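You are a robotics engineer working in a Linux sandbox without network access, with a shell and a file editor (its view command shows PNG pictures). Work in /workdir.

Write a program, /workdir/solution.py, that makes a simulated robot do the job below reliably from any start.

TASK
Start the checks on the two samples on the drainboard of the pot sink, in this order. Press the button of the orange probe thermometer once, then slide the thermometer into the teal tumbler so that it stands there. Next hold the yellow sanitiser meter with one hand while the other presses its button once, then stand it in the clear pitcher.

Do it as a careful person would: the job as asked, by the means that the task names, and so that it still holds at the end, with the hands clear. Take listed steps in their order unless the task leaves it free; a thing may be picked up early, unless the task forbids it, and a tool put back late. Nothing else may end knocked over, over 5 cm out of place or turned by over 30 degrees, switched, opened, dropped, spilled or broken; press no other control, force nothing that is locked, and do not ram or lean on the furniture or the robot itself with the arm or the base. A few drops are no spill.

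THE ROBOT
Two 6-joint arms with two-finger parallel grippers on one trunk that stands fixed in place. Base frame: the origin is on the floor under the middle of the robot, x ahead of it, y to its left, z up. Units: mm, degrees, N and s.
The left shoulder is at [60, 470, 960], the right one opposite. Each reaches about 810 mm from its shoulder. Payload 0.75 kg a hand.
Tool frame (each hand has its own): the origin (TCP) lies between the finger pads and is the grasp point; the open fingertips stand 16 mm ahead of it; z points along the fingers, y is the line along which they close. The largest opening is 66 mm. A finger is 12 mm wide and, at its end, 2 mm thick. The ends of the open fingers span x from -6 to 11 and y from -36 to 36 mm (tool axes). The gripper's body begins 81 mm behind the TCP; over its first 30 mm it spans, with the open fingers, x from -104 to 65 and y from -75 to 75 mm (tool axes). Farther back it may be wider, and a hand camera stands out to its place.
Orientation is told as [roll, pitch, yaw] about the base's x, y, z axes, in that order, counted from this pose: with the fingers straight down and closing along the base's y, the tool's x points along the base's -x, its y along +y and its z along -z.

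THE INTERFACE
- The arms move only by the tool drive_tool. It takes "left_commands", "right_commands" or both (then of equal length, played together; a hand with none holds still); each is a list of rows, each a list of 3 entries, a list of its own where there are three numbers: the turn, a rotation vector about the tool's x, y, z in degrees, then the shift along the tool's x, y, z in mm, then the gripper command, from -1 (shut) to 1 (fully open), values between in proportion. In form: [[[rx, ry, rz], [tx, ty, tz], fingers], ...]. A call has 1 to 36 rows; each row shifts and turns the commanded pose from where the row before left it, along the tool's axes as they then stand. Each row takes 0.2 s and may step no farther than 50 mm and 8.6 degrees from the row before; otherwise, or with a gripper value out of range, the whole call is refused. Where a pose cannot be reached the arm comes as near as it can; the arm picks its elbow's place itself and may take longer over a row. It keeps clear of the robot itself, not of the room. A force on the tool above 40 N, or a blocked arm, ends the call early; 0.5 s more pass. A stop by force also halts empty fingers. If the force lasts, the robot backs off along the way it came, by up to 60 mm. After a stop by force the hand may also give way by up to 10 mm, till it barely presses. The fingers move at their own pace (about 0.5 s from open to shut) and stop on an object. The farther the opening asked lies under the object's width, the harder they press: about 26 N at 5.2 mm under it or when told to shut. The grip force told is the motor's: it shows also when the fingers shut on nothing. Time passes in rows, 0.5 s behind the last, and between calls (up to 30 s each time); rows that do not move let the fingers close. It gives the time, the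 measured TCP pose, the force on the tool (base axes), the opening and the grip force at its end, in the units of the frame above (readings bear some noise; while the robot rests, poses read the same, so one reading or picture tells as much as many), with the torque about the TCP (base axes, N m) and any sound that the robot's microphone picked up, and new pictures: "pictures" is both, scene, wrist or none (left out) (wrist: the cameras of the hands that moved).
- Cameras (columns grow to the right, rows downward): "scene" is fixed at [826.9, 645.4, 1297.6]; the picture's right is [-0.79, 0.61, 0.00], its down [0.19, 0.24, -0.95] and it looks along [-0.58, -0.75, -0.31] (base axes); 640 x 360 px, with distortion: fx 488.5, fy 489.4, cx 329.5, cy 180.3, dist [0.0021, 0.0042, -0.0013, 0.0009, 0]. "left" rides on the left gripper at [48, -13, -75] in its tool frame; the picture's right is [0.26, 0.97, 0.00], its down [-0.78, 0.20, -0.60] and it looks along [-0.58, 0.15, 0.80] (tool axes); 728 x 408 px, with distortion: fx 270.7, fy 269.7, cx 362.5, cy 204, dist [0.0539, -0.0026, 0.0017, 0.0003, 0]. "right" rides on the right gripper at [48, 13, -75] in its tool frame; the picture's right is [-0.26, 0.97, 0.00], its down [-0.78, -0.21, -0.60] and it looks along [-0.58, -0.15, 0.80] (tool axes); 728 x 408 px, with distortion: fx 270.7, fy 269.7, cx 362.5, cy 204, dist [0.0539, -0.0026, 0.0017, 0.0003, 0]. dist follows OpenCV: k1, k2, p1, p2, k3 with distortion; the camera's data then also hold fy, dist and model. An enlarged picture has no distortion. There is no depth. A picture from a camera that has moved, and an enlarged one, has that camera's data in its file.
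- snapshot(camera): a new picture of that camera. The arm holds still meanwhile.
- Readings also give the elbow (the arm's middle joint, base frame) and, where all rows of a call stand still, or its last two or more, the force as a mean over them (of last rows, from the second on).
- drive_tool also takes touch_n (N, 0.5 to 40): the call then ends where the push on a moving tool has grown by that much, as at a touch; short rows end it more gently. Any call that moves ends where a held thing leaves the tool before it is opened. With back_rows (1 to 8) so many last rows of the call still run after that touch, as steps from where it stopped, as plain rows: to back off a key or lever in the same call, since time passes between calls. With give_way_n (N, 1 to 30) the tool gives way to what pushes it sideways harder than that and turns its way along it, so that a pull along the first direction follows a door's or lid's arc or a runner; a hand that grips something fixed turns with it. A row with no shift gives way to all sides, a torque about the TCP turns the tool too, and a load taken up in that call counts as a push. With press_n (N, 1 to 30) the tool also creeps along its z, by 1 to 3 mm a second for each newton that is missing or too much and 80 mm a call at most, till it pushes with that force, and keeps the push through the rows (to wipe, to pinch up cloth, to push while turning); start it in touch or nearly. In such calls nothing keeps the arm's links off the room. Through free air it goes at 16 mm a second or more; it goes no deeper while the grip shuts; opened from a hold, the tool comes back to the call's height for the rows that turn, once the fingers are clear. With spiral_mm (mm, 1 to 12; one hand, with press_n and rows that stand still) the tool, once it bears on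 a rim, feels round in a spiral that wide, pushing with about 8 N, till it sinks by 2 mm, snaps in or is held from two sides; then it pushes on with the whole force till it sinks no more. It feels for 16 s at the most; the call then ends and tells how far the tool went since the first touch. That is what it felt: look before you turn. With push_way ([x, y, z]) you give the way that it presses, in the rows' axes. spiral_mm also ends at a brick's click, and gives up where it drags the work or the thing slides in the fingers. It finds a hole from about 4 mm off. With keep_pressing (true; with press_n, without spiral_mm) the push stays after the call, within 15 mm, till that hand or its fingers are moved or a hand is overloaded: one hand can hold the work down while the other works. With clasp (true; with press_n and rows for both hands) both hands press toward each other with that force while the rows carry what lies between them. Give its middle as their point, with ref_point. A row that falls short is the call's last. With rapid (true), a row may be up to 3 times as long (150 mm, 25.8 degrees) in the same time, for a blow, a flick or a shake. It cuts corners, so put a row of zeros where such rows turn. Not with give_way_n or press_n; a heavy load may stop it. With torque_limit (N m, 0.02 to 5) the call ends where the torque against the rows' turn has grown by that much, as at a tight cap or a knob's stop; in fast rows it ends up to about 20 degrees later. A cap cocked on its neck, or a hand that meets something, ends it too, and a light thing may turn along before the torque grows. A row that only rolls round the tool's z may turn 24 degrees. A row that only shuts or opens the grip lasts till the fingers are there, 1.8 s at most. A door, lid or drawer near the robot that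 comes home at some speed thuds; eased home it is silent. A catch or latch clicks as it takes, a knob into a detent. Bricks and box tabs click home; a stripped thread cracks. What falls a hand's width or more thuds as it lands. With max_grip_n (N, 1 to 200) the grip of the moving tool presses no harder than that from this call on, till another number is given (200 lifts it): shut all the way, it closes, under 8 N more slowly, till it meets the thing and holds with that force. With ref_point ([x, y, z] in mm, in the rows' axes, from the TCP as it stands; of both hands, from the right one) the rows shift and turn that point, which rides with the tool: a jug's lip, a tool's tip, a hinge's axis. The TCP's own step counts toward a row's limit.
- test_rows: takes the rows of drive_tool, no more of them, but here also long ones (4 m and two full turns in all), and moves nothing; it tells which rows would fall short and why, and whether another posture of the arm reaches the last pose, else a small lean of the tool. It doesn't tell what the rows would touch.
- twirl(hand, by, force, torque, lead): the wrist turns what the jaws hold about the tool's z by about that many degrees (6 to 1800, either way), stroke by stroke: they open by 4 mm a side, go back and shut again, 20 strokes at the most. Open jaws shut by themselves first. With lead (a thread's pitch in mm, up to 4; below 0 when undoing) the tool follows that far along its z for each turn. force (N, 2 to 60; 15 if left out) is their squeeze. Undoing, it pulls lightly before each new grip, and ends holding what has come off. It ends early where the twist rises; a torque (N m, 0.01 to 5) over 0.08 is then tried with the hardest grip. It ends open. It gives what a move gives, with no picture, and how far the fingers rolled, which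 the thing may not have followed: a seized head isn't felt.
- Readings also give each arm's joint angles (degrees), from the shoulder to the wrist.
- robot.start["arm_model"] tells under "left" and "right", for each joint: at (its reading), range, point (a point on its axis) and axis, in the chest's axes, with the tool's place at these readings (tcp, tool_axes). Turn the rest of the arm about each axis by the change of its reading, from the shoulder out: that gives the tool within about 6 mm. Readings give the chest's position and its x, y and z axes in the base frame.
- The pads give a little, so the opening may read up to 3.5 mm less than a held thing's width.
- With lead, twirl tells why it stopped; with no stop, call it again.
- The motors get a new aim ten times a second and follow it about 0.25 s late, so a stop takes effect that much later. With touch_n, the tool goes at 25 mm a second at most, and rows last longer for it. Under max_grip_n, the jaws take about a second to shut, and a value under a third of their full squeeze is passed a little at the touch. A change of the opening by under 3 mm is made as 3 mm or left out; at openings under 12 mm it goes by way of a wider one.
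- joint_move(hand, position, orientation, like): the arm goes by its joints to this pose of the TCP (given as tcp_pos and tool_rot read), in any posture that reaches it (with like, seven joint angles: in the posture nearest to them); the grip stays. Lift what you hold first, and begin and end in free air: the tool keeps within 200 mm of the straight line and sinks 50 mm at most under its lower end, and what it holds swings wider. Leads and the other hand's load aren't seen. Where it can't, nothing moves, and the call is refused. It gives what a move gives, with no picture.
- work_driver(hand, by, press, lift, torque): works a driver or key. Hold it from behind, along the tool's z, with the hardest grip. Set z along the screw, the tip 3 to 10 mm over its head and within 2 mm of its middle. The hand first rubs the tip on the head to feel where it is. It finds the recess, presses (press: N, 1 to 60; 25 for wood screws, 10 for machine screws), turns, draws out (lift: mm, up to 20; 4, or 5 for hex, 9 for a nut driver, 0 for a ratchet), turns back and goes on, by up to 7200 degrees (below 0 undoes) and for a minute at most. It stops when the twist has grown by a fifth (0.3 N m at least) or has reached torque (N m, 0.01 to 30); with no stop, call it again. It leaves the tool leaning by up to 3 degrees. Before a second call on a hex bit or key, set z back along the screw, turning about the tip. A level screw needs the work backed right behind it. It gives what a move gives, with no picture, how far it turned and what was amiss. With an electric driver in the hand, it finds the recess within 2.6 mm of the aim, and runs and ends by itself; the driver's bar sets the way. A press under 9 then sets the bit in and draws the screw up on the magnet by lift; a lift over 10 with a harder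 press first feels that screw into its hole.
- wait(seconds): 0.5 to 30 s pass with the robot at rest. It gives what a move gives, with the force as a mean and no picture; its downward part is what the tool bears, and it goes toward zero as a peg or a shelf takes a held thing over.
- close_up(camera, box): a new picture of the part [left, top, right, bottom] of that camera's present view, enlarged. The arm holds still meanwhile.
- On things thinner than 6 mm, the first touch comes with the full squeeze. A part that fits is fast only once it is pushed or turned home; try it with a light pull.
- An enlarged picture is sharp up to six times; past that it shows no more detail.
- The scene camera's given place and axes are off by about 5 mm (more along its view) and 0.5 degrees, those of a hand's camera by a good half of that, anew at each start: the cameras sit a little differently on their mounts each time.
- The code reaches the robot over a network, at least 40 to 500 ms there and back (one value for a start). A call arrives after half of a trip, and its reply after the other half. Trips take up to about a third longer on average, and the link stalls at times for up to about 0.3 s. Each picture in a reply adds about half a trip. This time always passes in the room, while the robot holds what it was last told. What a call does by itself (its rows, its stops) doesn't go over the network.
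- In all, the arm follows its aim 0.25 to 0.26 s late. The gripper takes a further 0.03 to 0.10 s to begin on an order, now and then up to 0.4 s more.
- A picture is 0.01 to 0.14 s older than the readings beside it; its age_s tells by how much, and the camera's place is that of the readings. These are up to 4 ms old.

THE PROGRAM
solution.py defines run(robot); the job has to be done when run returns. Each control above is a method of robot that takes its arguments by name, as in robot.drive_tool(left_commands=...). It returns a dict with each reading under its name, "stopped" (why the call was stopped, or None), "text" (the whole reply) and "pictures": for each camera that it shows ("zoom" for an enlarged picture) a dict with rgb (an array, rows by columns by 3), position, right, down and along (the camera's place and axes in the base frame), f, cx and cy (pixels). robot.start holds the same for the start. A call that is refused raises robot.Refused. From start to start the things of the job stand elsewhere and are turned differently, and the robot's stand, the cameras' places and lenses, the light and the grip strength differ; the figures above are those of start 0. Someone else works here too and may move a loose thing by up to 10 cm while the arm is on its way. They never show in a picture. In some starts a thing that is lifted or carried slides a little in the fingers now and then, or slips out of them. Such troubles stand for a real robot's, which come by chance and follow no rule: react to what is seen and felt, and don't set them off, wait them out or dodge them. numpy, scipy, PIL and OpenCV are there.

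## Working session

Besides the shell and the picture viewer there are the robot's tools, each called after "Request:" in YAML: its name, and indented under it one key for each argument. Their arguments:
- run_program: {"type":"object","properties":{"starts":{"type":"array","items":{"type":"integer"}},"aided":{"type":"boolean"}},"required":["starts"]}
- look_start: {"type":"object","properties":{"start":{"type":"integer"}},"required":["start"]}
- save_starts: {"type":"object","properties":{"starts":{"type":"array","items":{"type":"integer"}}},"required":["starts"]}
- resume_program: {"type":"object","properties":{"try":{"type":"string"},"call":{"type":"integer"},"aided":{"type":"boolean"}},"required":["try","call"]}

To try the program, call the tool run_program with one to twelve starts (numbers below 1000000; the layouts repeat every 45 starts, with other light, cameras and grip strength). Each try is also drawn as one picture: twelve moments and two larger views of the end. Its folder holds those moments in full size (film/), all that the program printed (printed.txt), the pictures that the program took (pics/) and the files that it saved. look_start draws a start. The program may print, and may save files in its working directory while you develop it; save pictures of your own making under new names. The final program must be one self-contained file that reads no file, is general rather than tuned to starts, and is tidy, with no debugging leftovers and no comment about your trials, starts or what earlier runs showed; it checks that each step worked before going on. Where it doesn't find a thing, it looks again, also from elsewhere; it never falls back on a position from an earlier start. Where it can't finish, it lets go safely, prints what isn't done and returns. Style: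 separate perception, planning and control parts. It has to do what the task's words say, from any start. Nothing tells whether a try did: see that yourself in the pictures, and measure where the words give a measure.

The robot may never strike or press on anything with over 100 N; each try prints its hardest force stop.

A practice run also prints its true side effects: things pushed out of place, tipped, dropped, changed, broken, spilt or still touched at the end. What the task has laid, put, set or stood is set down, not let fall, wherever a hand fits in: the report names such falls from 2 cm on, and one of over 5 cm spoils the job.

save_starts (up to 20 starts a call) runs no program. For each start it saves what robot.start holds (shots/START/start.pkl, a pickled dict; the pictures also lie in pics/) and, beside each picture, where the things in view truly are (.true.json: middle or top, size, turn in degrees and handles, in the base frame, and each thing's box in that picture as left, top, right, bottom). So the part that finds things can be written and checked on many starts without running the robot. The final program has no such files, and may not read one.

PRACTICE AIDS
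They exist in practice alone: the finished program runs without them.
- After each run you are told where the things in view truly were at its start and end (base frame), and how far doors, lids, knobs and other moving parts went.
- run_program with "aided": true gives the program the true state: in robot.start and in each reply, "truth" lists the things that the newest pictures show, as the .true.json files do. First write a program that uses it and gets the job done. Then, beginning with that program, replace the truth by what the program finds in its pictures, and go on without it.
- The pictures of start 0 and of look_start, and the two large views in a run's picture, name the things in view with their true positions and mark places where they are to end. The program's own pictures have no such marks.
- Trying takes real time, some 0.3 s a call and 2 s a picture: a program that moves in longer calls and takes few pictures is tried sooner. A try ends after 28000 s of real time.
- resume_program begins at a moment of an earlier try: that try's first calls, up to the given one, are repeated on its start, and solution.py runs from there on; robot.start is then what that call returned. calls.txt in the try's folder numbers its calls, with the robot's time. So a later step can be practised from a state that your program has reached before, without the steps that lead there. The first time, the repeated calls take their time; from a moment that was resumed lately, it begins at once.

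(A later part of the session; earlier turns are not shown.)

```bash
cd /workdir && cat dev/src/e_ctl.py dev/src/f_job.py dev/debug.py
```

```text
# ======================================================================================
# Control
# ======================================================================================

class Arms:
    """Moves the arms along joint paths. Their joints are soft: each sags a little and trails its
    aim by a dead band, which is taken up whenever the joint changes its direction."""

    DEAD_BAND = np.array([0.3, 0.8, 0.45, 0.3, 0.3, 0.3])
    SAG = np.array([0, 0.45, 0, 0, 0.2, 0])
    ROWS_PER_CALL = 36

    def __init__(self, robot, world):
        self.robot, self.world = robot, world
        self.aims = {hand: world.readings[hand] - self.SAG for hand in SIDE}
        self.fingers = dict.fromkeys(SIDE, 1.0)
        self.clicks = 0

    def _lag(self, hand):
        return self.aims[hand] + self.SAG - self.world.readings[hand]

    def _drive(self, hand, aims):
        """Send one row for each set of joint angles."""
        for first in range(0, len(aims), self.ROWS_PER_CALL):
            batch = aims[first:first + self.ROWS_PER_CALL]
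            poses = tool_pose(hand, np.r_[[self.aims[hand]], batch])
            steps = [offset(a, b).tolist() for a, b in zip(poses, poses[1:])]
            rows = [[step[3:], step[:3], self.fingers[hand]] for step in steps]
            reply = self.robot.drive_tool(**{f"{hand}_commands": rows})
            self.world.note(reply)
            self.aims[hand] = batch[-1]
            self.clicks += "click" in str(reply.get("heard"))
            stop = reply["stopped"] or next((key for key in reply if "out of reach" in key), None)
            if stop:
                self.aims[hand] = self.world.readings[hand] - self.SAG
                raise Trouble(f"the {hand} arm stopped: {stop}")

    def follow(self, hand, path, pace=1.0, eased=False):
        """Pass through these joint angles; at a pace of 1 a row is 25 mm or 5 degrees long."""
        q, aim, lag, aims = self.world.angles(hand), self.aims[hand], self._lag(hand), []
        for goal in path:
            way = np.sign(goal - q) * (abs(goal - q) > 0.1)
            slack = way * (self.DEAD_BAND - way * lag).clip(0, 2.5 * self.DEAD_BAND)
            poses = tool_pose(hand, np.linspace(q, goal, 11))
            speeds = (length(np.diff(place(poses), axis=0)).max() * 10 / 25, abs(goal - q).max() / 6,
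                      max(length(offset(a, b)[3:]) for a, b in zip(poses, poses[1:])) * 10 / 5)
            share = np.linspace(0, 1, int(max(speeds) / pace * (1.4 if eased else 1)) + 2)[1:]
            share -= eased * 0.6 * np.sin(2 * np.pi * share) / (2 * np.pi)
            aims.extend(aim + slack + np.outer(share, goal - q))
            q, aim, lag = goal, aims[-1], lag + slack
        self._drive(hand, np.array(aims))

    def glide(self, hand, *tools, pace=0.5):
        """Move the tool along straight lines through these poses."""
        path, start = [], self.world.tool(hand)
        for tool in tools:
            step = offset(start, tool)
            for share in np.linspace(0, 1, int(max(length(step[:3]) / 20, length(step[3:]) / 6)) + 2)[1:]:
                path.append(self.world.solve(hand, nudge(start, step * share)))
            start = tool
        jumps = abs(np.diff(np.r_[[self.world.angles(hand)], path], axis=0))
        if not (jumps < 35).all():
            raise Trouble(f"the {hand} arm can't follow its line")
        self.follow(hand, path, pace)

    def miss(self, hand, tool, point=FINGERTIP):
        """How far a point of the tool's frame is from where the pose would have it."""
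        return length(place(tool, point) - place(self.world.tool(hand), point))

    def settle(self, hand, tool, within=2.0, point=FINGERTIP):
        """Go to a pose nearby and correct what the joints leave undone."""
        for _ in range(4):
            if self.miss(hand, tool, point) < within and length(offset(self.world.tool(hand), tool)[3:]) < 2:
                return
            self.glide(hand, tool)
        if self.miss(hand, tool, point) > within + 4:
            raise Trouble(f"the {hand} hand does not get to its place")

    def open_to(self, hand, opening):
        """Set the fingers; with an opening of zero they shut with their full force."""
        fingers = 2 * opening / MAX_OPENING - 1
        if fingers != self.fingers[hand]:
            self.fingers[hand] = fingers
            self._drive(hand, np.array([self.aims[hand]] * 2))

    def push(self, hand, contact, direction):
        """Push a button in small steps until it clicks and come off it; say whether it did."""
        clicks = self.clicks
        try:
            for depth in np.arange(-5, 10, 2.0):
                self.glide(hand, pose(origin=depth * direction) @ contact)
                if self.clicks > clicks:
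                    break
            self.glide(hand, pose(origin=-(OVER_KEY + 5) * direction) @ contact)
        except Trouble as trouble:
            print(trouble)
        return self.clicks > clicks


# ======================================================================================
# The job
# ======================================================================================

class Job:
    """Works through the steps. After any trouble it looks again and plans from what it finds."""

    TRIES = 12
    GRIP_WIDTHS = (30.0, 45.0)

    def __init__(self, robot):
        self.world = World(robot.start)
        self.eyes, self.arms = Eyes(robot, self.world), Arms(robot, self.world)
        self.planner = Planner(self.world)
        self.pressed, self.exits = set(), {}

    # --- Moving about ---

    def travel(self, hand, tool):
        goal = self.world.solve(hand, tool)
        if not np.isfinite(goal).all():
            raise Trouble(f"out of the {hand} arm's reach")
        path = plan_travel(self.world, hand, goal)
        self.arms.follow(hand, path, pace=0.7 if self.world.load(hand) else 1.0, eased=True)

    def back_out(self, hand):
        """Leave the way that the hand came in by."""
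        if hand in self.exits:
            self.arms.glide(hand, *self.exits.pop(hand))

    def park(self, hand):
        self.back_out(hand)
        if self.arms.miss(hand, home(hand)) > 60:
            self.travel(hand, home(hand))
        self.arms.open_to(hand, MAX_OPENING)

    # --- Looking ---

    def survey(self):
        """Find the things, and with them the errors of both arms."""
        world = self.world
        for hand in SIDE:
            if world.tool(hand)[Z, 3] < 1140:
                self.arms.follow(hand, [world.angles(hand) + RISE])
        self.eyes.look("scene")
        world.mark_board()
        for hand in SIDE:
            self.park(hand)
        self.locate()
        for thing in THINGS:
            self.eyes.magnify(thing)
        for hand in SIDE:
            self.eyes.look(hand)

    def locate(self):
        """Check where the things are; look for missing ones from other places."""
        world = self.world
        self.eyes.look("scene", check_only=True)
        for tool, hand in product(range(4), SIDE):
            if len(world.anchors) == len(THINGS):
                break
            if not world.load(hand):
                self.park(OTHER[hand])
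                self.travel(hand, lookouts(hand)[tool])
                self.eyes.look(hand)
                self.eyes.look("scene", check_only=True)
        for thing in THINGS:
            if thing not in world.anchors:
                raise Trouble(f"the {thing.name} is nowhere to be seen")
        world.mark_board()

    def watch(self, hand, thing):
        """Look at a thing with the hand that is about to touch it."""
        expected = self.world.pose(thing)
        if thing not in self.eyes.look(hand, [thing]):
            self.planner.shun(hand)
            raise Trouble(f"the {hand} hand does not see the {thing.name}")
        step = offset(expected, self.world.pose(thing))
        if length(step[:3]) > 20 or length(step[3:]) > 15:
            raise Trouble(f"the {thing.name} is not where it was")

    def check_hold(self, thing):
        """Make sure that a hand still holds the instrument, and see how."""
        hand = self.world.holders[thing]
        if not self.GRIP_WIDTHS[0] < self.world.openings[hand] < self.GRIP_WIDTHS[1]:
            raise Trouble(f"the {hand} hand does not hold the {thing.name}")
        self.world.put(thing, self.world.pose(thing), self.world.HELD_SPREAD, hand)
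        if thing not in self.eyes.look(hand, [thing]):
            raise Trouble(f"the {thing.name} is not seen in the {hand} hand")

    # --- Handling ---

    def come_to(self, thing, contacts):
        """Bring a hand to just short of its contact, steering by its own camera."""
        world, arms = self.world, self.arms
        _, hand, way = self.planner.choose(thing, contacts)
        if hand is None:
            raise Trouble(f"no hand gets at the {thing.name}")
        if not world.load(OTHER[hand]):
            self.park(OTHER[hand])
        self.back_out(hand)
        arms.open_to(hand, contacts.opening)
        self.travel(hand, world.pose(thing) @ way[0])
        self.watch(hand, thing)
        arms.settle(hand, world.pose(thing) @ way[0], within=8)
        self.exits[hand] = [world.pose(thing) @ way[0]]
        arms.settle(hand, world.pose(thing) @ way[1], within=4)
        self.watch(hand, thing)
        self.exits[hand] = world.pose(thing) @ way[1::-1]
        return hand, way[2]

    def hold_up(self, thing, contacts):
        self.travel(self.world.holders[thing], self.planner.meeting(thing, contacts) @ self.world.grasp(thing))
        self.check_hold(thing)

    def grip(self, thing, contacts):
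        world, arms = self.world, self.arms
        hand, grasp = self.come_to(thing, contacts)
        T = world.pose(thing)
        arms.settle(hand, T @ grasp @ shift(z=-CLOSE), within=3)
        arms.settle(hand, T @ grasp, within=2.5)
        arms.open_to(hand, 0)
        if not self.GRIP_WIDTHS[0] < world.openings[hand] < self.GRIP_WIDTHS[1]:
            self.planner.shun(hand)
            raise Trouble(f"the {hand} hand's grip on the {thing.name} is bad")
        world.put(thing, T, world.HELD_SPREAD, hand)
        return hand

    def pick_up(self, thing, prospects):
        hand = self.grip(thing, self.planner.picks(prospects))
        self.back_out(hand)
        self.check_hold(thing)

    def hand_over(self, thing, prospects):
        world, giver = self.world, self.world.holders[thing]
        takes = self.planner.takes(thing, prospects)
        self.park(OTHER[giver])
        self.hold_up(thing, takes)
        taker = self.grip(thing, takes)
        del self.exits[taker]
        self.exits[giver] = [world.tool(giver) @ shift(z=-WITHDRAW)]
        self.arms.open_to(giver, GRASP_OPENING)
        self.back_out(giver)
        self.check_hold(thing)

    # --- The steps ---

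    def press(self, thing, vessel):
        """Press the button. The meter is held for it, from behind; so is a thermometer whose
        button no hand gets at."""
        world, contacts = self.world, presses()
        if thing is METER or world.holders[thing] or self.planner.choose(thing, contacts)[1] is None:
            prospects = self.planner.prospects(thing, vessel)
            if not world.holders[thing]:
                self.pick_up(thing, self.planner.passed_on(prospects))
            if not from_behind(world.grasp(thing)):
                self.hand_over(thing, prospects)
            self.arms.open_to(OTHER[world.holders[thing]], 0)
            if self.planner.choose(thing, contacts)[0] > 1.5:
                self.park(OTHER[world.holders[thing]])
                self.hold_up(thing, contacts)
        hand, contact = self.come_to(thing, contacts)
        T = world.pose(thing)
        self.arms.settle(hand, T @ shift(z=OVER_KEY) @ contact)
        if self.arms.push(hand, T @ contact, -T[:3, Z]):
            self.pressed.add(thing)
        self.back_out(hand)
        if thing not in self.pressed:
            raise Trouble(f"the {thing.name}'s button did not click")

    def stand(self, thing, vessel):
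        """Get a grasp that suits the vessel and stand the instrument in it."""
        world, planner = self.world, self.planner
        prospects = planner.prospects(thing, vessel)
        if not world.holders[thing]:
            self.pick_up(thing, prospects)
        for _ in range(2):
            hand = world.holders[thing]
            other_way = HANDOVER_COST + (planner.GRASP_COSTS + prospects[OTHER[hand]]).min()
            if planner.insertion(thing, vessel, hand, world.grasp(thing))[0] > other_way:
                self.hand_over(thing, prospects)
        self.insert(thing, vessel)

    def insert(self, thing, vessel):
        world, arms, hand = self.world, self.arms, self.world.holders[thing]
        self.park(OTHER[hand])
        cost, poses = self.planner.insertion(thing, vessel, hand, world.grasp(thing))
        if not np.isfinite(cost):
            raise Trouble(f"no way into the {vessel.name}")

        def tool(index):
            return world.pose(vessel) @ poses[index] @ world.grasp(thing)

        def tip():
            return place(inverse(world.grasp(thing)), (thing.tip_x, 0, 0))

        self.travel(hand, shift(z=10) @ tool(0))
        for _ in range(4):
            self.check_hold(thing)
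            seen = self.eyes.look("scene", [vessel, thing]) | self.eyes.look(hand, [vessel])
            if vessel not in seen:
                self.planner.shun(hand)
                raise Trouble(f"the {vessel.name} is not seen")
            miss = arms.miss(hand, tool(0), tip())
            if miss > 45:
                raise Trouble(f"the {thing.name} is not over the {vessel.name}")
            arms.settle(hand, tool(0), within=4, point=tip())
            if miss < 16:
                break
        self.exits[hand] = [tool(0)]
        for index in (2, 3, 4):
            arms.glide(hand, *(tool(i) for i in range(len(self.exits[hand]), index + 1)))
            self.exits[hand] = [tool(i) for i in range(index, -1, -1)]
            if index == 2:
                self.check_hold(thing)
        arms.settle(hand, tool(4), within=4, point=tip())
        self.exits[hand] = [world.tool(hand) @ shift(z=-WITHDRAW)]
        arms.open_to(hand, GRASP_OPENING)
        world.put(thing, world.pose(thing), world.STANDING_SPREAD)
        world.standing.add(thing)
        self.back_out(hand)
        self.eyes.look(hand, [thing])
        self.park(hand)

    def stands_in(self, thing, vessel):
        world = self.world
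        if thing not in world.standing:
            return False
        T = inverse(world.pose(vessel)) @ world.pose(thing)
        tip = place(T, (thing.tip_x, 0, 0))
        return T[Z, X] > 0.75 and length(tip[:2]) < vessel.radius + 10 and tip[Z] < 30

    def recover(self):
        """Free the empty hands and bring all of them clear."""
        world = self.world
        for hand in SIDE:
            thing = world.load(hand)
            if thing and not self.GRIP_WIDTHS[0] < world.openings[hand] < self.GRIP_WIDTHS[1]:
                world.drop(thing)
            if not world.load(hand) and world.openings[hand] > 5:
                self.arms.open_to(hand, GRASP_OPENING)
            self.back_out(hand)
        for hand in SIDE:
            if not world.load(hand):
                self.park(hand)

    def start_check(self, thing, vessel):
        """Press an instrument's button and stand it in its vessel; say whether both are done."""
        for attempt in range(self.TRIES):
            try:
                if attempt:
                    self.recover()
                self.locate()
                if thing not in self.pressed:
                    self.press(thing, vessel)
                if not self.stands_in(thing, vessel):
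                    self.stand(thing, vessel)
                self.locate()
                if self.stands_in(thing, vessel):
                    return True
            except Trouble as trouble:
                print(trouble)
        return False


def run(robot):
    job = Job(robot)
    job.survey()
    for thing, vessel in ((THERMOMETER, TUMBLER), (METER, PITCHER)):
        if not job.start_check(thing, vessel):
            print("not done", thing.name)
            return


# ---- development logging (never part of the final program) ----
import pickle as _pk, time as _tm, traceback as _tb, os as _os
np.set_printoptions(precision=1, suppress=True, linewidth=200)
_LOG = open("dev.txt", "w"); _REC = []; _TRUE = {}; _ST = {"clock": 0, "n": 0}
def _p(*a): print(f"[{_ST['n']} {_ST['clock']:.0f}]", *a, file=_LOG, flush=True)
def _truth(ts):
    T = {t['name']: t for t in ts}
    for th, n, k in ((THERMOMETER, 'probe thermometer', 57.5), (METER, 'sanitiser meter', 61.5)):
        if n in T and n + ' on key' in T:
            c, key = np.array(T[n]['centre'], float), np.array(T[n + ' on key']['centre'], float)
            _TRUE[th] = ('key', key, c, _ST['n'])
    if 'tumbler' in T: _TRUE[TUMBLER] = ('v', np.array(T['tumbler']['centre'][:2]), 0, _ST['n'])
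    if 'pitcher' in T:
        y = T['pitcher']['yaw']; _TRUE[PITCHER] = ('v', place(shift(*T['pitcher']['centre']) @ turn(Z, y), (-32, 0, 0))[:2], y, _ST['n'])
class _Robot:
    def __init__(s, r): s.r = r; s.start = r.start; _truth(r.start.get('truth', []))
    def __getattr__(s, name):
        def call(**kw):
            o = getattr(s.r, name)(**kw); _ST['n'] += 1; _ST['clock'] = o.get('clock', _ST['clock'])
            if o.get('pictures'): _truth(o.get('truth') or []); _ST['pic'] = o['pictures']; _ST['truth'] = o.get('truth')
            if name == 'drive_tool':
                h = 'left' if 'left_commands' in kw else 'right'; q = np.delete(o[h + '_joint angles'], 2)
                _p('  drive', h[0], len(kw[h + '_commands']), np.array(o[h + '_tcp_pos']), 'q', q.round().astype(int), 'F', round(float(length(np.array(o[h + '_force'])))), 'w', o[h + '_gripper_width'], o.get('heard') or '', o['stopped'] or '', [k for k in o if 'reach' in k] or '')
            return o
        return call
def _wrap(cls, name, show=None):
    f = getattr(cls, name)
    def g(self, *a, **k):
        args = [getattr(x, 'name', x) for x in a if isinstance(x, (str, Instrument, Vessel))]
        if not show: _p(name, *args)
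        try: r = f(self, *a, **k)
        except Trouble as e:
            if not getattr(e, 'shown', 0): _p('TROUBLE', e); e.shown = 1
            raise
        if show: show(self, r, *a, **k)
        return r
    setattr(cls, name, g)
for _n in ('survey', 'locate', 'travel', 'park', 'pick_up', 'hand_over', 'press', 'stand', 'insert', 'recover', 'hold_up'): _wrap(Job, _n)
def _desc(G):
    bk = from_behind(G); G = turn(X, 180 * bk) @ G; z = G[:3, 2]; tip = place(G, FINGERTIP)
    return f"tip{tip} b{np.degrees(np.arctan2(-z[0], -z[2])):.0f} s{np.degrees(np.arcsin(G[2, 1])):.0f} w{np.degrees(np.arcsin(G[0, 1])):.0f} {'A' if G[0, 0] > 0 else 'B'}{'k' if bk else ''}"
_wrap(Planner, 'choose', lambda s, r, *a: _p('  choose', r[1], f'{r[0]:.1f}', _desc(r[2][2]) if r[1] else ''))
_wrap(Arms, 'settle', lambda s, r, h, T, within=2, point=FINGERTIP: _p('  settled', f'{s.miss(h, T, point):.1f}', offset(T, s.world.tool(h))))
_wrap(Arms, 'push', lambda s, r, *a: _p('  pushed', r))
_wrap(Arms, 'glide', lambda *a, **k: 0)
_wrap(Job, 'start_check', lambda s, r, th, v: _p('  RESULT', th.name, r))
_obs = World.observe
def _observe(s, cam, th, si, check_only=False):
    d = offset(s.pose(th), si.pose); r = _obs(s, cam, th, si, check_only); _ST['obs'] += f" (q{si.quality:.2f} d{d.round().astype(int)} {'ok' if r else 'NO'})"; return r
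World.observe = _observe
_fnd = Eyes._find
def _find(s, cam, view, aim, th, *a, **k):
    w = s.world; _ST['obs'] = ''; before = _pk.dumps({k: v for k, v in w.__dict__.items() if k not in ('anchors', 'holders', 'standing')} | {'anchors': {t.name: T for t, T in w.anchors.items()}, 'holders': {t.name: T for t, T in w.holders.items()}, 'standing': [t.name for t in w.standing]})
    r = _fnd(s, cam, view, aim, th, *a, **k); e = ''
    _REC.append(dict(n=_ST['n'], cam=cam, aim=aim, thing=th.name, world=before, pic=next(iter(_ST['pic'].values())), truth=_ST['truth'], found=r))
    if th in _TRUE and th in w.anchors and _TRUE[th][3] == _ST['n']:
        t = _TRUE[th]; T = w.pose(th)
        e = f"err {place(T, (35, 0, 18)) - t[1]} {place(T, (-57.5 if th is THERMOMETER else -61.5, 0, 0)) - t[2]}" if t[0] == 'key' else f"err {place(T)[:2] - t[1]}"
        if th is PITCHER: e += f" yaw {t[2]}"
    if th is PITCHER and r: y = w.handle_yaws(); e += f" handle {HANDLE_YAWS[w.handle_scores.argmax()]} ({w.handle_scores.max():.0f}) n{len(y)}"
    if w.holders.get(th): e += ' held ' + _desc(w.grasp(th))
    _p('  see', cam, th.name, r, _ST['obs'], e); return r
Eyes._find = _find
_run = run
def run(robot):
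    t0 = _tm.process_time()
    try: _run(_Robot(robot))
    except Exception: _p(_tb.format_exc()); raise
    finally: _pk.dump(_REC, open('rec.pkl', 'wb')); _p('cpu', round(_tm.process_time() - t0))
```

Request:
run_program:
  starts: [0,2,3,4,5,6]
  aided: true

```text
start 0: the program ran to its end; ended at 320 s after 150 calls; force stops 0; side effects: none; picture: runs/010_start0/film.png
truly, at the start (base frame, mm): probe thermometer on key middle [553.0, -213.0, 922.0], slid to -0.0 (shut 0.0, open 4.0); probe thermometer middle [586.0, -127.0, 904.0], turned 159.0 degrees; teal cup top [333.0, 206.0, 897.0], turned 26.0 degrees; sanitiser meter middle [381.0, -34.0, 904.0], turned 35.0 degrees; sanitiser meter on key middle [326.0, 46.0, 922.0], slid to -0.0 (shut 0.0, open 4.0); pitcher middle [412.0, -240.0, 977.0], turned 0.0 degrees; tumbler middle [333.0, 206.0, 956.0], turned 26.0 degrees
truly, at the end (base frame, mm): probe thermometer on key middle [391.0, 203.0, 1092.0], slid to -0.0 (shut 0.0, open 4.0); probe thermometer middle [346.0, 206.0, 1009.0], turned 86.0 degrees; teal cup top [333.0, 206.0, 897.0], turned 26.0 degrees; sanitiser meter middle [392.0, -237.0, 1004.0], turned 107.0 degrees; sanitiser meter on key middle [453.0, -218.0, 1079.0], slid to -0.0 (shut 0.0, open 4.0); pitcher middle [412.0, -240.0, 977.0], turned 0.0 degrees; tumbler middle [333.0, 206.0, 956.0], turned 26.0 degrees
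truly, parts that move: probe thermometer on key slides from 0 (shut) to 4 (open) mm: -0 at the start, -0 to 3.6 on the way, -0 at the end; sanitiser meter on key slides from 0 (shut) to 4 (open) mm: -0 at the start, -0 to 3.5 on the way, -0 at the end

start 2: the program ran to its end; ended at 387 s after 194 calls; force stops 0; side effects: none; picture: runs/010_start2/film.png
truly, at the start (base frame, mm): probe thermometer on key middle [644.0, -196.0, 922.0], slid to -0.0 (shut 0.0, open 4.0); probe thermometer middle [552.0, -202.0, 904.0], turned -86.0 degrees; teal cup top [441.0, 94.0, 897.0], turned 101.0 degrees; sanitiser meter middle [427.0, -33.0, 904.0], turned -67.0 degrees; sanitiser meter on key middle [516.0, 4.0, 922.0], slid to -0.0 (shut 0.0, open 4.0); pitcher middle [412.0, -322.0, 977.0], turned 0.0 degrees; tumbler middle [441.0, 94.0, 956.0], turned 101.0 degrees
truly, at the end (base frame, mm): probe thermometer on key middle [444.0, 116.0, 1103.0], slid to -0.0 (shut 0.0, open 4.0); probe thermometer middle [444.0, 106.0, 1009.0], turned -9.0 degrees; teal cup top [441.0, 94.0, 897.0], turned 101.0 degrees; sanitiser meter middle [383.0, -310.0, 1004.0], turned -14.0 degrees; sanitiser meter on key middle [392.0, -279.0, 1097.0], slid to -0.0 (shut 0.0, open 4.0); pitcher sink top [380.0, -322.0, 897.0], turned 0.0 degrees; pitcher middle [412.0, -322.0, 977.0], turned 0.0 degrees; tumbler middle [441.0, 94.0, 956.0], turned 101.0 degrees
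truly, parts that move: probe thermometer on key slides from 0 (shut) to 4 (open) mm: -0 at the start, -0 to 3.3 on the way, -0 at the end; sanitiser meter on key slides from 0 (shut) to 4 (open) mm: -0 at the start, -0 to 3.8 on the way, -0 at the end
the right arm stopped: stopped in row 7 (right hand): the held thing left the tool; the commanded pose is now the measured one
the right arm stopped: stopped in row 9 (right hand): the held thing left the tool; the commanded pose is now the measured one
the right hand does not see the meter

start 3: the program ran to its end; ended at 606 s after 359 calls; force stops 3, the hardest at 40 N; side effects: sani meter on the floor; picture: runs/010_start3/film.png
truly, at the start (base frame, mm): probe thermometer on key middle [660.0, 226.0, 922.0], slid to -0.0 (shut 0.0, open 4.0); probe thermometer middle [624.0, 141.0, 904.0], turned -23.0 degrees; teal cup top [478.0, 251.0, 897.0], turned -83.0 degrees; sanitiser meter middle [392.0, 63.0, 904.0], turned -132.0 degrees; sanitiser meter on key middle [464.0, -1.0, 922.0], slid to -0.0 (shut 0.0, open 4.0); tumbler middle [478.0, 251.0, 956.0], turned -83.0 degrees; pitcher middle [636.0, -120.0, 977.0], turned 34.0 degrees
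truly, at the end (base frame, mm): probe thermometer on key middle [419.0, 266.0, 1092.0], slid to -0.0 (shut 0.0, open 4.0); probe thermometer middle [462.0, 255.0, 1009.0], turned -110.0 degrees; teal cup top [475.0, 251.0, 897.0], turned -77.0 degrees; sanitiser meter middle [488.0, 524.0, 11.0], turned 163.0 degrees; sanitiser meter on key middle [460.0, 432.0, 29.0], slid to -0.0 (shut 0.0, open 4.0); tumbler middle [475.0, 251.0, 956.0], turned -77.0 degrees
truly, parts that move: probe thermometer on key slides from 0 (shut) to 4 (open) mm: -0 at the start, -0 to 3.3 on the way, -0 at the end; sanitiser meter on key slides from 0 (shut) to 4 (open) mm: -0 at the start, -0 to -0 on the way, -0 at the end
the left arm stopped: stopped in row 2 (left hand): the force on the tool passed its limit at 40 N (the readings are from after the stop); the commanded pose is now the measured one
the thermometer's button did not click
the left hand does not see the thermometer
the left arm stopped: stopped in row 2 (left hand): the force on the tool passed its limit at 40 N (the readings are from after the stop); the commanded pose is now the measured one
the thermometer's button did not click
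the left arm stopped: stopped in row 1 (left hand): the force on the tool passed its limit at 40 N (the readings are from after the stop); the commanded pose is now the measured one
the left arm stopped: stopped in row 9 (left hand): the held thing left the tool; the commanded pose is now the measured one
the left arm stopped: stopped in row 5 (left hand): the held thing left the tool; the commanded pose is now the measured one
the left arm stopped: stopped in row 28 (left hand): the held thing left the tool; the commanded pose is now the measured one
out of the left arm's reach
out of the left arm's reach
out of the left arm's reach
out of the left arm's reach
out of the left arm's reach
out of the left arm's reach
out of the left arm's reach
out of the left arm's reach
out of the left arm's reach
out of the left arm's reach
out of the left arm's reach
not done meter

start 4: the program ran to its end; ended at 252 s after 150 calls; force stops 0; side effects: none; picture: runs/010_start4/film.png
truly, at the start (base frame, mm): probe thermometer on key middle [548.0, 145.0, 922.0], slid to -0.0 (shut 0.0, open 4.0); probe thermometer middle [557.0, 53.0, 904.0], turned 5.0 degrees; teal cup top [471.0, 249.0, 897.0], turned -35.0 degrees; sanitiser meter middle [361.0, 42.0, 904.0], turned 143.0 degrees; sanitiser meter on key middle [303.0, -35.0, 922.0], slid to -0.0 (shut 0.0, open 4.0); pitcher middle [412.0, -143.0, 977.0], turned 0.0 degrees; tumbler middle [471.0, 249.0, 956.0], turned -35.0 degrees
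truly, at the end (base frame, mm): probe thermometer on key middle [414.0, 236.0, 1091.0], slid to -0.0 (shut 0.0, open 4.0); probe thermometer middle [459.0, 245.0, 1009.0], turned -78.0 degrees; teal cup top [471.0, 249.0, 897.0], turned -35.0 degrees; sanitiser meter middle [382.0, -131.0, 1004.0], turned 164.0 degrees; sanitiser meter on key middle [401.0, -70.0, 1079.0], slid to -0.0 (shut 0.0, open 4.0); tumbler middle [471.0, 249.0, 956.0], turned -35.0 degrees; pitcher middle [412.0, -143.0, 977.0], turned 0.0 degrees
truly, parts that move: probe thermometer on key slides from 0 (shut) to 4 (open) mm: -0 at the start, -0 to 3.8 on the way, -0 at the end; sanitiser meter on key slides from 0 (shut) to 4 (open) mm: -0 at the start, -0 to 3.2 on the way, -0 at the end
the thermometer's button did not click

start 5: the program ran to its end; ended at 316 s after 158 calls; force stops 0; side effects: none; picture: runs/010_start5/film.png
truly, at the start (base frame, mm): probe thermometer on key middle [666.0, 177.0, 922.0], slid to -0.0 (shut 0.0, open 4.0); probe thermometer middle [585.0, 133.0, 904.0], turned -61.0 degrees; teal cup top [514.0, 294.0, 897.0], turned -5.0 degrees; sanitiser meter middle [401.0, 195.0, 904.0], turned 164.0 degrees; sanitiser meter on key middle [374.0, 102.0, 922.0], slid to -0.0 (shut 0.0, open 4.0); tumbler middle [514.0, 294.0, 956.0], turned -5.0 degrees; pitcher middle [587.0, -172.0, 977.0], turned -20.0 degrees
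truly, at the end (base frame, mm): probe thermometer on key middle [524.0, 315.0, 1103.0], slid to -0.0 (shut 0.0, open 4.0); probe thermometer middle [519.0, 306.0, 1009.0], turned -15.0 degrees; teal cup top [514.0, 294.0, 897.0], turned -5.0 degrees; sanitiser meter middle [562.0, -150.0, 1004.0], turned 151.0 degrees; sanitiser meter on key middle [595.0, -95.0, 1079.0], slid to -0.0 (shut 0.0, open 4.0); pitcher sink top [557.0, -161.0, 897.0], turned -20.0 degrees; tumbler middle [514.0, 294.0, 956.0], turned -5.0 degrees; pitcher middle [587.0, -172.0, 977.0], turned -20.0 degrees
truly, parts that move: probe thermometer on key slides from 0 (shut) to 4 (open) mm: -0 at the start, -0 to 3.3 on the way, -0 at the end; sanitiser meter on key slides from 0 (shut) to 4 (open) mm: -0 at the start, -0 to 3.4 on the way, -0 at the end
the left hand does not see the meter
the meter is not where it was

start 6: the program ran to its end; ended at 258 s after 139 calls; force stops 0; side effects: none; picture: runs/010_start6/film.png
truly, at the start (base frame, mm): probe thermometer on key middle [484.0, 227.0, 922.0], slid to -0.0 (shut 0.0, open 4.0); probe thermometer middle [525.0, 144.0, 904.0], turned 26.0 degrees; teal cup top [379.0, 321.0, 897.0], turned -90.0 degrees; sanitiser meter middle [360.0, 119.0, 904.0], turned 149.0 degrees; sanitiser meter on key middle [310.0, 37.0, 922.0], slid to -0.0 (shut 0.0, open 4.0); tumbler middle [379.0, 321.0, 956.0], turned -90.0 degrees; pitcher middle [371.0, -80.0, 977.0], turned 0.0 degrees; round tub middle [759.0, 230.0, 947.0], turned -90.0 degrees
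truly, at the end (base frame, mm): probe thermometer middle [385.0, 333.0, 1009.0], turned -37.0 degrees; teal cup top [379.0, 321.0, 897.0], turned -90.0 degrees; sanitiser meter middle [350.0, -76.0, 1004.0], turned 118.0 degrees; sanitiser meter on key middle [406.0, -46.0, 1079.0], slid to -0.0 (shut 0.0, open 4.0); tumbler middle [379.0, 321.0, 956.0], turned -90.0 degrees; pitcher middle [371.0, -80.0, 977.0], turned 0.0 degrees
truly, parts that move: probe thermometer on key slides from 0 (shut) to 4 (open) mm: -0 at the start, -0 to 2.7 on the way, -0 at the end; sanitiser meter on key slides from 0 (shut) to 4 (open) mm: -0 at the start, -0 to 3.2 on the way, -0 at the end
the left arm stopped: stopped in row 9 (left hand): the held thing left the tool; the commanded pose is now the measured one
```

```bash
cd /workdir && sed -n '1,200p' runs/010_start4/dev.txt | grep -v "see scene\|park\|travel" | sed -n '8,75p' | cut -c1-210; ls runs/010_start4; head -60 runs/010_start4/calls.txt | tail -40 | cut -c1-250
```

```text
[11 13]   see left thermometer True  (q0.79 d[-1  2 -3  3 -2  1] ok) err [ 4.6 -5.2 -0. ] [ 4.  -5.3 -0. ]
[11 13]   see left meter True  (q0.79 d[  7   8 -12   0   0  -1] ok) err [ 1.9 -8.4  0. ] [ 0.9 -7.5 -0. ]
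[11 13]   see left pitcher False  err [ 4.1 -1.2] yaw 0.0
[12 13]   see right tumbler True  (q0.96 d[ 17 -41 -14  -1  -1   0] ok) err [ 2.3 -5.1]
[12 13]   see right thermometer True  (q0.78 d[ 28 -14 -17   3  -1  -1] ok) err [ 4.  -1.1  0. ] [ 3.2 -1.3  0. ]
[12 13]   see right meter True  (q0.57 d[-47 -26 -40  -6   5  -2] ok) err [-0.8  2.6 -0. ] [-1.7  3.3  0. ]
[12 13]   see right pitcher True  (q0.83 d[ -2 -12   3   2  -1   0] ok) err [0.4 2.7] yaw 0.0 handle 96.0 (1) n19
[12 13] locate
[13 13] press thermometer tumbler
[13 13]   choose left 0.7 tip[32.7 -2.5 24.5] b-0 s26 w30 A
[13 13]   choose left 0.7 tip[32.7 -2.5 24.5] b-0 s26 w30 A
[14 19]   drive l 2 [ 285.6  353.  1212.7] q [ 15 -27  90  16  97 -35] F 4 w 0.0   
[15 24]   drive l 24 [ 523.6  126.4 1031.8] q [ 44  31  56 -24  74 -10] F 26 w 0.0   
[16 24]   see left thermometer True  (q0.94 d[3 0 5 2 0 0] ok) err [ 3.1 -1.2  0.1] [ 2.1 -1.3  0. ]
[17 25]   drive l 1 [ 527.6  132.6 1035.9] q [ 43  31  55 -24  74 -12] F 13 w 0.0   
[17 25]   settled 4.6 [-0.3  0.4  4.6  0.1  0.2  0.2]
[18 27]   drive l 6 [530.  132.9 985. ] q [ 43  32  64 -25  66  -8] F 9 w 0.0   
[18 27]   settled 1.1 [ 0.2 -0.8  0.7  0.   0.2  0.1]
[19 27]   see left thermometer True  (q0.93 d[ 0  1  2  2 -1  0] ok) err [ 3.3 -1.5  0.1] [ 2.3 -1.7  0. ]
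[20 28]   drive l 4 [547.4 134.4 953.3] q [ 42  36  63 -25  62  -8] F 22 w 0.0   
[21 29]   drive l 1 [547.4 134.7 952.4] q [ 42  36  63 -24  62  -9] F 12 w 0.0   
[22 30]   drive l 1 [547.8 133.6 955.4] q [ 42  36  62 -24  63  -8] F 11 w 0.0   
[23 31]   drive l 1 [547.8 132.3 957.2] q [ 42  36  62 -25  63  -8] F 19 w 0.0   
[23 31]   settled 2.3 [-1.8 -1.   1.  -0.2 -0.1  0.2]
[24 32]   drive l 1 [547.6 135.9 948.1] q [ 42  35  64 -25  61  -7] F 27 w 0.0   
[25 32]   drive l 1 [546.5 133.7 947.9] q [ 42  35  64 -25  61  -7] F 23 w 0.0   
[26 33]   drive l 1 [546.1 132.7 948. ] q [ 42  35  64 -25  61  -7] F 21 w 0.0   
[27 34]   drive l 1 [547.2 131.2 947.9] q [ 42  35  64 -25  60  -7] F 6 w 0.0   
[28 35]   drive l 1 [545.7 132.8 936.1] q [ 42  36  65 -25  60  -7] F 8 w 0.0   
[29 35]   drive l 1 [546.2 134.  933.3] q [ 42  36  65 -26  60  -6] F 20 w 0.0   
[30 36]   drive l 1 [545.4 133.4 931.8] q [ 42  36  66 -25  60  -6] F 12 w 0.0   
[31 37]   drive l 1 [546.1 134.7 932.3] q [ 42  36  66 -25  60  -7] F 6 w 0.0   
[32 38]   drive l 4 [546.6 134.1 960.4] q [ 42  35  62 -24  63  -9] F 9 w 0.0   
[32 38]   pushed False
[33 41]   drive l 10 [ 524.1  132.5 1041.3] q [ 44  30  55 -23  75 -12] F 9 w 0.0   
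[33 41] TROUBLE the thermometer's button did not click
[33 41] recover
[34 42]   drive r 2 [ 286.2 -354.2 1213.5] q [ 14 -27  90  16  97 -35] F 9 w 54.0   
[35 48]   drive l 23 [ 286.4  354.3 1215.6] q [ 16 -27  89  15  97 -36] F 15 w 0.0   
[36 50]   drive l 2 [ 286.   354.2 1215.6] q [ 16 -27  89  15  97 -36] F 3 w 66.0   
[37 51]   drive r 2 [ 286.1 -354.4 1213.4] q [ 14 -28  90  17  97 -36] F 9 w 66.0   
[37 51] locate
[38 51] press thermometer tumbler
[38 51]   choose left 0.6 tip[32.1 -2.4 25.2] b27 s-10 w47 A
[38 51]   choose left 0.6 tip[32.1 -2.4 25.2] b27 s-10 w47 A
[39 53]   drive l 2 [ 285.9  354.3 1215.6] q [ 16 -27  89  15  97 -36] F 2 w 0.0   
[40 58]   drive l 24 [ 485.    89.3 1038.2] q [ 38  25  63  14  65 -12] F 20 w 0.0   
[41 58]   see left thermometer True  (q0.90 d[ 3 -1 -3  1 -1 -1] ok) err [ 1.5 -3.3  0. ] [ 1.7 -3.3  0. ]
[41 58]   settled 1.9 [-0.2 -1.5  1.1  0.1  0.2 -0.5]
[42 60]   drive l 6 [488.1  85.1 983.1] q [ 38  27  72  15  56 -16] F 9 w 0.0   
[42 60]   settled 2.3 [-0.3 -0.3  2.2 -0.  -0.3  0.2]
[43 60]   see left thermometer True  (q0.90 d[0 2 1 1 0 0] ok) err [ 1.6 -3.   0. ] [ 1.6 -3.1  0. ]
[44 62]   drive l 4 [492.8  71.3 951.8] q [ 39  31  70  15  53 -16] F 19 w 0.0   
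[45 63]   drive l 1 [493.6  69.6 953.6] q [ 39  31  69  15  54 -16] F 24 w 0.0   
[45 63]   settled 1.3 [ 0.1 -0.3  1.3  0.1  0.3  0.2]
[46 64]   drive l 1 [493.   69.9 947.4] q [ 39  32  71  16  52 -16] F 9 w 0.0   
[47 64]   drive l 1 [492.9  69.9 946.8] q [ 39  32  71  16  52 -16] F 6 w 0.0   
[48 65]   drive l 1 [492.6  70.1 943.4] q [ 39  32  71  16  51 -16] F 11 w 0.0   
[49 66]   drive l 1 [493.3  70.7 941.4] q [ 39  32  72  16  51 -17] F 9 w 0.0   
[50 67]   drive l 1 [493.6  70.8 939.6] q [ 39  32  72  16  51 -16] F 22 w 0.0 click  
[51 68]   drive l 2 [493.6  72.1 950.6] q [ 38  32  69  15  54 -16] F 10 w 0.0   
[51 68]   pushed True
[52 70]   drive l 10 [ 486.3   93.9 1037.1] q [ 37  25  64  14  66 -13] F 10 w 0.0   
[52 70] stand thermometer tumbler
[52 70] pick_up thermometer
[52 70]   choose left 1.2 tip[-8.   0.  -2.6] b40 s0 w0 A
[53 73]   drive l 2 [ 486.5   94.1 1040.5] q [ 37  25  64  14  66 -13] F 7 w 54.3   
[54 76]   drive l 14 [494.3  63.9 991.8] q [ 32  37  56  35  71 -72] F 28 w 54.3   
calls.txt
dev.txt
film
film.png
pics
printed.txt
rec.pkl
solution.py
21 29.2 s drive_tool
22 30.0 s drive_tool
23 30.7 s drive_tool
24 31.5 s drive_tool
25 32.3 s drive_tool
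26 33.0 s drive_tool
27 33.8 s drive_tool
28 34.6 s drive_tool
29 35.4 s drive_tool
30 36.1 s drive_tool
31 36.9 s drive_tool
32 38.3 s drive_tool
33 40.9 s drive_tool
34 42.4 s drive_tool
35 47.6 s drive_tool
36 49.8 s drive_tool
37 50.8 s drive_tool
38 50.9 s snapshot
39 52.9 s drive_tool
40 58.3 s drive_tool
41 58.3 s snapshot
42 60.3 s drive_tool
43 60.4 s snapshot
44 62.0 s drive_tool
45 62.8 s drive_tool
46 63.5 s drive_tool
47 64.5 s drive_tool
48 65.3 s drive_tool
49 66.0 s drive_tool
50 66.8 s drive_tool
51 67.8 s drive_tool
52 70.4 s drive_tool
53 73.1 s drive_tool
54 76.5 s drive_tool
55 76.5 s snapshot
56 78.6 s drive_tool
57 78.7 s snapshot
58 79.8 s drive_tool
59 80.6 s drive_tool
60 81.3 s drive_tool
```

View /workdir/runs/010_start3/film.png

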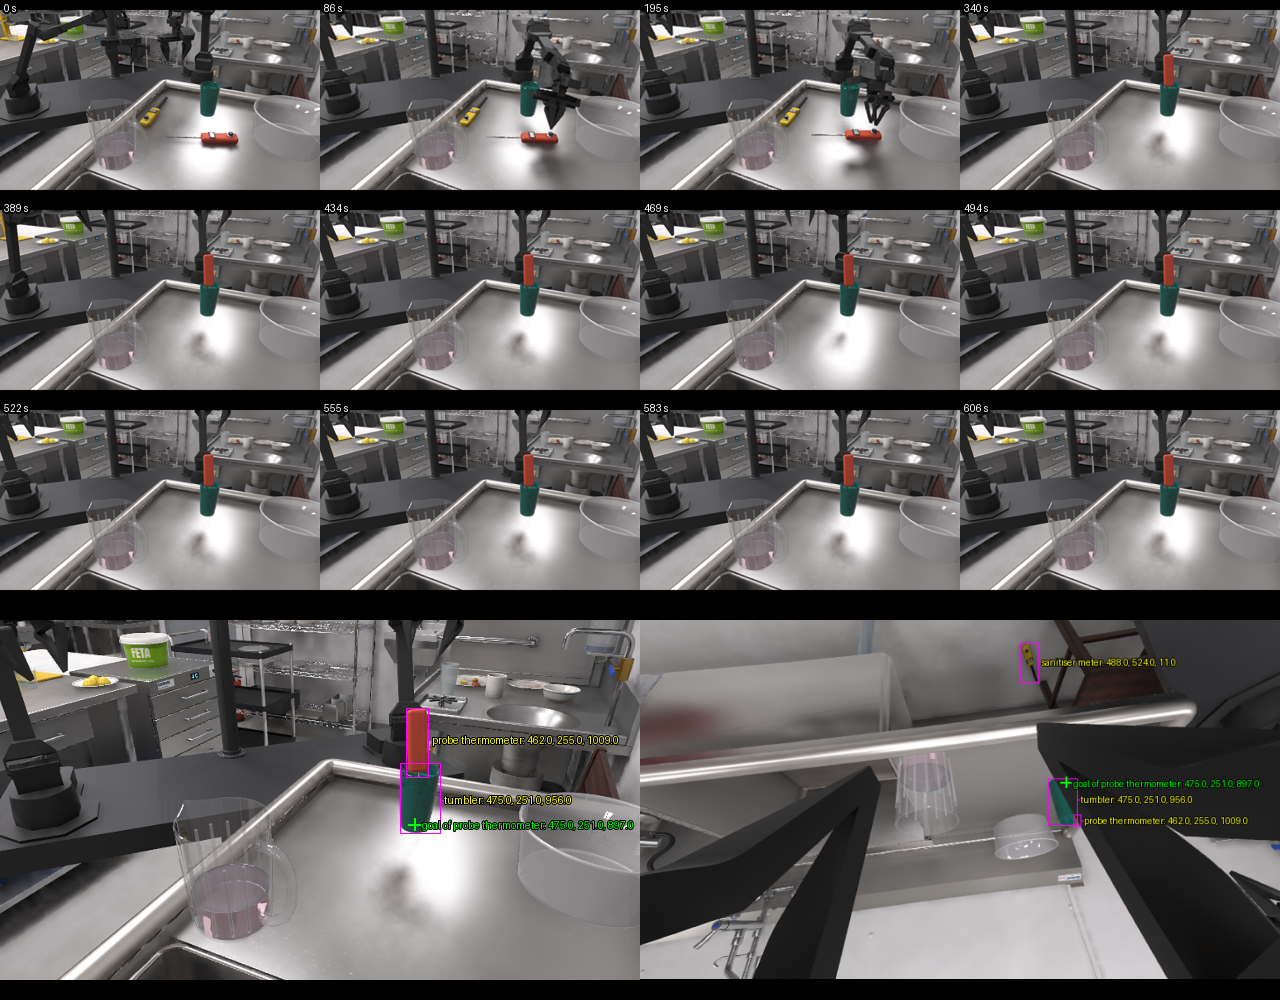

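```bash
cd /workdir && grep -n "left the tool" runs/010_start*/dev.txt | cut -c1-160; grep -n "pick_up meter" runs/010_start3/dev.txt; awk '/pick_up meter/{f=1} f' runs/010_start3/dev.txt | grep -v "see scene" | head -70 | cut -c1-190
```

```text
runs/010_start2/dev.txt:89:[49 75]   drive r 10 [ 595.5 -208.3  948.9] q [  26   38   56   -1   67 -159] F 4 w 0.0  stopped in row 7 (right hand): the held thin
runs/010_start2/dev.txt:90:[49 75] TROUBLE the right arm stopped: stopped in row 7 (right hand): the held thing left the tool; the commanded pose is now the mea
runs/010_start2/dev.txt:126:[68 111]   drive r 10 [ 581.9 -198.7  985.4] q [  31   38   48  -10   78 -155] F 8 w 0.0  stopped in row 9 (right hand): the held th
runs/010_start2/dev.txt:127:[68 111] TROUBLE the right arm stopped: stopped in row 9 (right hand): the held thing left the tool; the commanded pose is now the m
runs/010_start3/dev.txt:179:[86 144]   drive l 10 [636.  237.7 987.2] q [ 19  41  45  11  70 -99] F 23 w 0.0  stopped in row 9 (left hand): the held thing left 
runs/010_start3/dev.txt:180:[86 144] TROUBLE the left arm stopped: stopped in row 9 (left hand): the held thing left the tool; the commanded pose is now the mea
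runs/010_start3/dev.txt:213:[102 174]   drive l 10 [630.3 249.8 953. ] q [  17   38   58   14   60 -103] F 16 w 0.0  stopped in row 5 (left hand): the held thin
runs/010_start3/dev.txt:214:[102 174] TROUBLE the left arm stopped: stopped in row 5 (left hand): the held thing left the tool; the commanded pose is now the me
runs/010_start3/dev.txt:311:[150 263]   drive l 36 [ 314.9  -48.2 1102.7] q [ 47  27  66  65  71 -47] F 3 w 0.0 thud, thud stopped in row 28 (left hand): the he
runs/010_start3/dev.txt:312:[150 263] TROUBLE the left arm stopped: stopped in row 28 (left hand): the held thing left the tool; the commanded pose is now the m
runs/010_start6/dev.txt:81:[41 57]   drive l 10 [503.2 192.9 983.3] q [ 31  28  65   3  79 -34] F 4 w 0.0  stopped in row 9 (left hand): the held thing left the
runs/010_start6/dev.txt:82:[41 57] TROUBLE the left arm stopped: stopped in row 9 (left hand): the held thing left the tool; the commanded pose is now the measu
288:[138 236] pick_up meter
[138 236] pick_up meter
[138 236]   choose left 4.1 tip[-25.    0.   -4.4] b-20 s0 w0 B
[138 236] park right
[139 240]   drive l 2 [ 287.8  352.1 1216.7] q [ 15 -27  89  16  97 -36] F 6 w 54.1   
[139 240] travel left
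[140 246]   drive l 27 [ 404.7   47.  1007. ] q [52 24 69 -5 67 10] F 20 w 54.1   
[141 246]   see left meter True  (q0.84 d[ 3 -1  0 -1 -1 -1] ok) err [-2.1 -1.8  0.1] [-1.6 -0.9  0. ]
[141 246]   settled 3.1 [ 0.5 -0.2 -3.  -0.9  0.2 -0. ]
[142 248]   drive l 6 [409.3  44.8 948. ] q [52 27 76 -4 57 10] F 7 w 54.1   
[142 248]   settled 2.1 [ 0.7  1.1  1.7 -0.3  0.  -0.1]
[143 248]   see left meter True  (q0.77 d[-1 -1  1 -1  0  0] ok) err [-2.6 -1.7  0.1] [-2.  -0.8  0. ]
[144 250]   drive l 1 [408.2  44.8 946.8] q [52 27 76 -4 57  9] F 7 w 54.1   
[145 251]   drive l 1 [406.9  42.9 949.9] q [52 27 76 -4 57 10] F 9 w 54.1   
[145 251]   settled 1.1 [ 0.6 -0.8  0.4 -0.3  0.3  0.1]
[146 252]   drive l 4 [417.8  36.  919.1] q [52 30 76 -4 53  9] F 13 w 54.1   
[146 252]   settled 2.3 [-1.   1.4 -1.5 -0.2 -0.3  0.1]
[147 253]   drive l 2 [418.8  35.7 919.2] q [52 30 76 -4 53  9] F 15 w 37.2   
[148 256]   drive l 10 [403.2  44.  995. ] q [52 25 70 -4 66  9] F 10 w 37.2   
[149 256]   see left meter True  (q0.82 d[ 0  1  1 -1  0  0] ok) err [-2.8 -0.5  0.5] [-2.4 -0.2  0.6] held tip[-23.3   0.6  -3.3] b-20 s1 w-0 B
[149 256] hand_over meter
[149 256] park right
[149 256] hold_up meter
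[149 256] travel left
[150 263]   drive l 36 [ 314.9  -48.2 1102.7] q [ 47  27  66  65  71 -47] F 3 w 0.0 thud, thud stopped in row 28 (left hand): the held thing left the tool; the commanded pose is now the meas
[150 263] TROUBLE the left arm stopped: stopped in row 28 (left hand): the held thing left the tool; the commanded pose is now the measured one
[150 263] recover
[151 265]   drive r 2 [ 285.7 -354.9 1214.7] q [ 14 -27  89  16  98 -35] F 2 w 54.1   
[151 265] park left
[151 265] travel left
[152 270]   drive l 25 [ 289.4  353.8 1214.3] q [ 15 -27  89  16  97 -37] F 14 w 0.0   
[153 272]   drive l 2 [ 288.9  354.8 1213.5] q [ 14 -27  89  16  97 -37] F 9 w 66.0   
[153 272] park right
[154 273]   drive r 2 [ 285.7 -354.9 1214.5] q [ 14 -27  89  16  98 -35] F 4 w 66.0   
[154 273] locate
[155 273] park right
[155 273] travel left
[156 275]   drive l 1 [ 289.   349.9 1213. ] q [ 16 -26  89  15  97 -36] F 14 w 66.0   
[157 275]   see left tumbler True  (q0.62 d[ 0  0  3  0 -1  0] ok) err [ 0.9 -0.8]
[157 275]   see left thermometer False  err [72.  -4.4  9.5] [22.9  5.3 -1.5]
[157 275]   see left meter False  
[157 275]   see left pitcher True  (q0.87 d[-10  10   5   2   1   0] ok)  handle 336.0 (-4) n3
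[158 275] park left
[158 275] travel right
[159 278]   drive r 1 [ 296.6 -347.1 1209.1] q [ 17 -25  89  14  96 -33] F 14 w 66.0   
[160 278]   see right tumbler True  (q0.95 d[-5 -6  3  0  0  0] ok) err [ 0.9 -0.8]
[160 278]   see right thermometer False  err [72.  -4.4  9.5] [22.9  5.3 -1.5]
[160 278]   see right meter False  
[160 278]   see right pitcher True  (q0.59 d[ 15   7 -12  -3   5   0] ok)  handle 336.0 (-5) n2
[161 278] park right
[161 278] travel left
[162 283]   drive l 17 [ 297.8  115.  1230.8] q [ 65  10  46 -19 105  35] F 27 w 66.0   
[163 283]   see left tumbler True  (q0.76 d[ 0 -5  1  0 -1  0] ok) err [ 0.7 -0.8]
[163 283]   see left thermometer False  err [72.  -4.4  9.5] [22.9  5.3 -1.5]
[163 283]   see left meter False  
[163 283]   see left pitcher True  (q0.94 d[-3  4  3  1 -2  0] ok)  handle 30.0 (-4) n5
[164 283] park left
[164 283] travel left
[165 289]   drive l 18 [ 290.7  352.3 1216.1] q [ 14 -26  88  17  97 -38] F 15 w 66.0   
[165 289] travel right
[166 293]   drive r 17 [ 298.4 -111.9 1228.7] q [ 64  12  44 -18 105  37] F 26 w 66.0   
[167 293]   see right tumbler True  (q0.97 d[ 10  10 -14   1  -1   0] ok) err [ 0.8 -0.9]
[167 293]   see right thermometer False  err [72.  -4.4  9.5] [22.9  5.3 -1.5]
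[167 293]   see right meter False  
[167 293]   see right pitcher True  (q0.79 d[-4 -4 -1 -1 -2  0] ok) err [ 1.2 -2.7] yaw 34.0 handle 30.0 (-4) n5
[168 293] park right
[168 293] travel right
[169 300]   drive r 18 [ 295.8 -351.8 1214.4] q [ 16 -25  87  14  98 -33] F 15 w 66.0   
[169 300] travel left
[169 300] TROUBLE out of the left arm's reach
[169 300] recover
```

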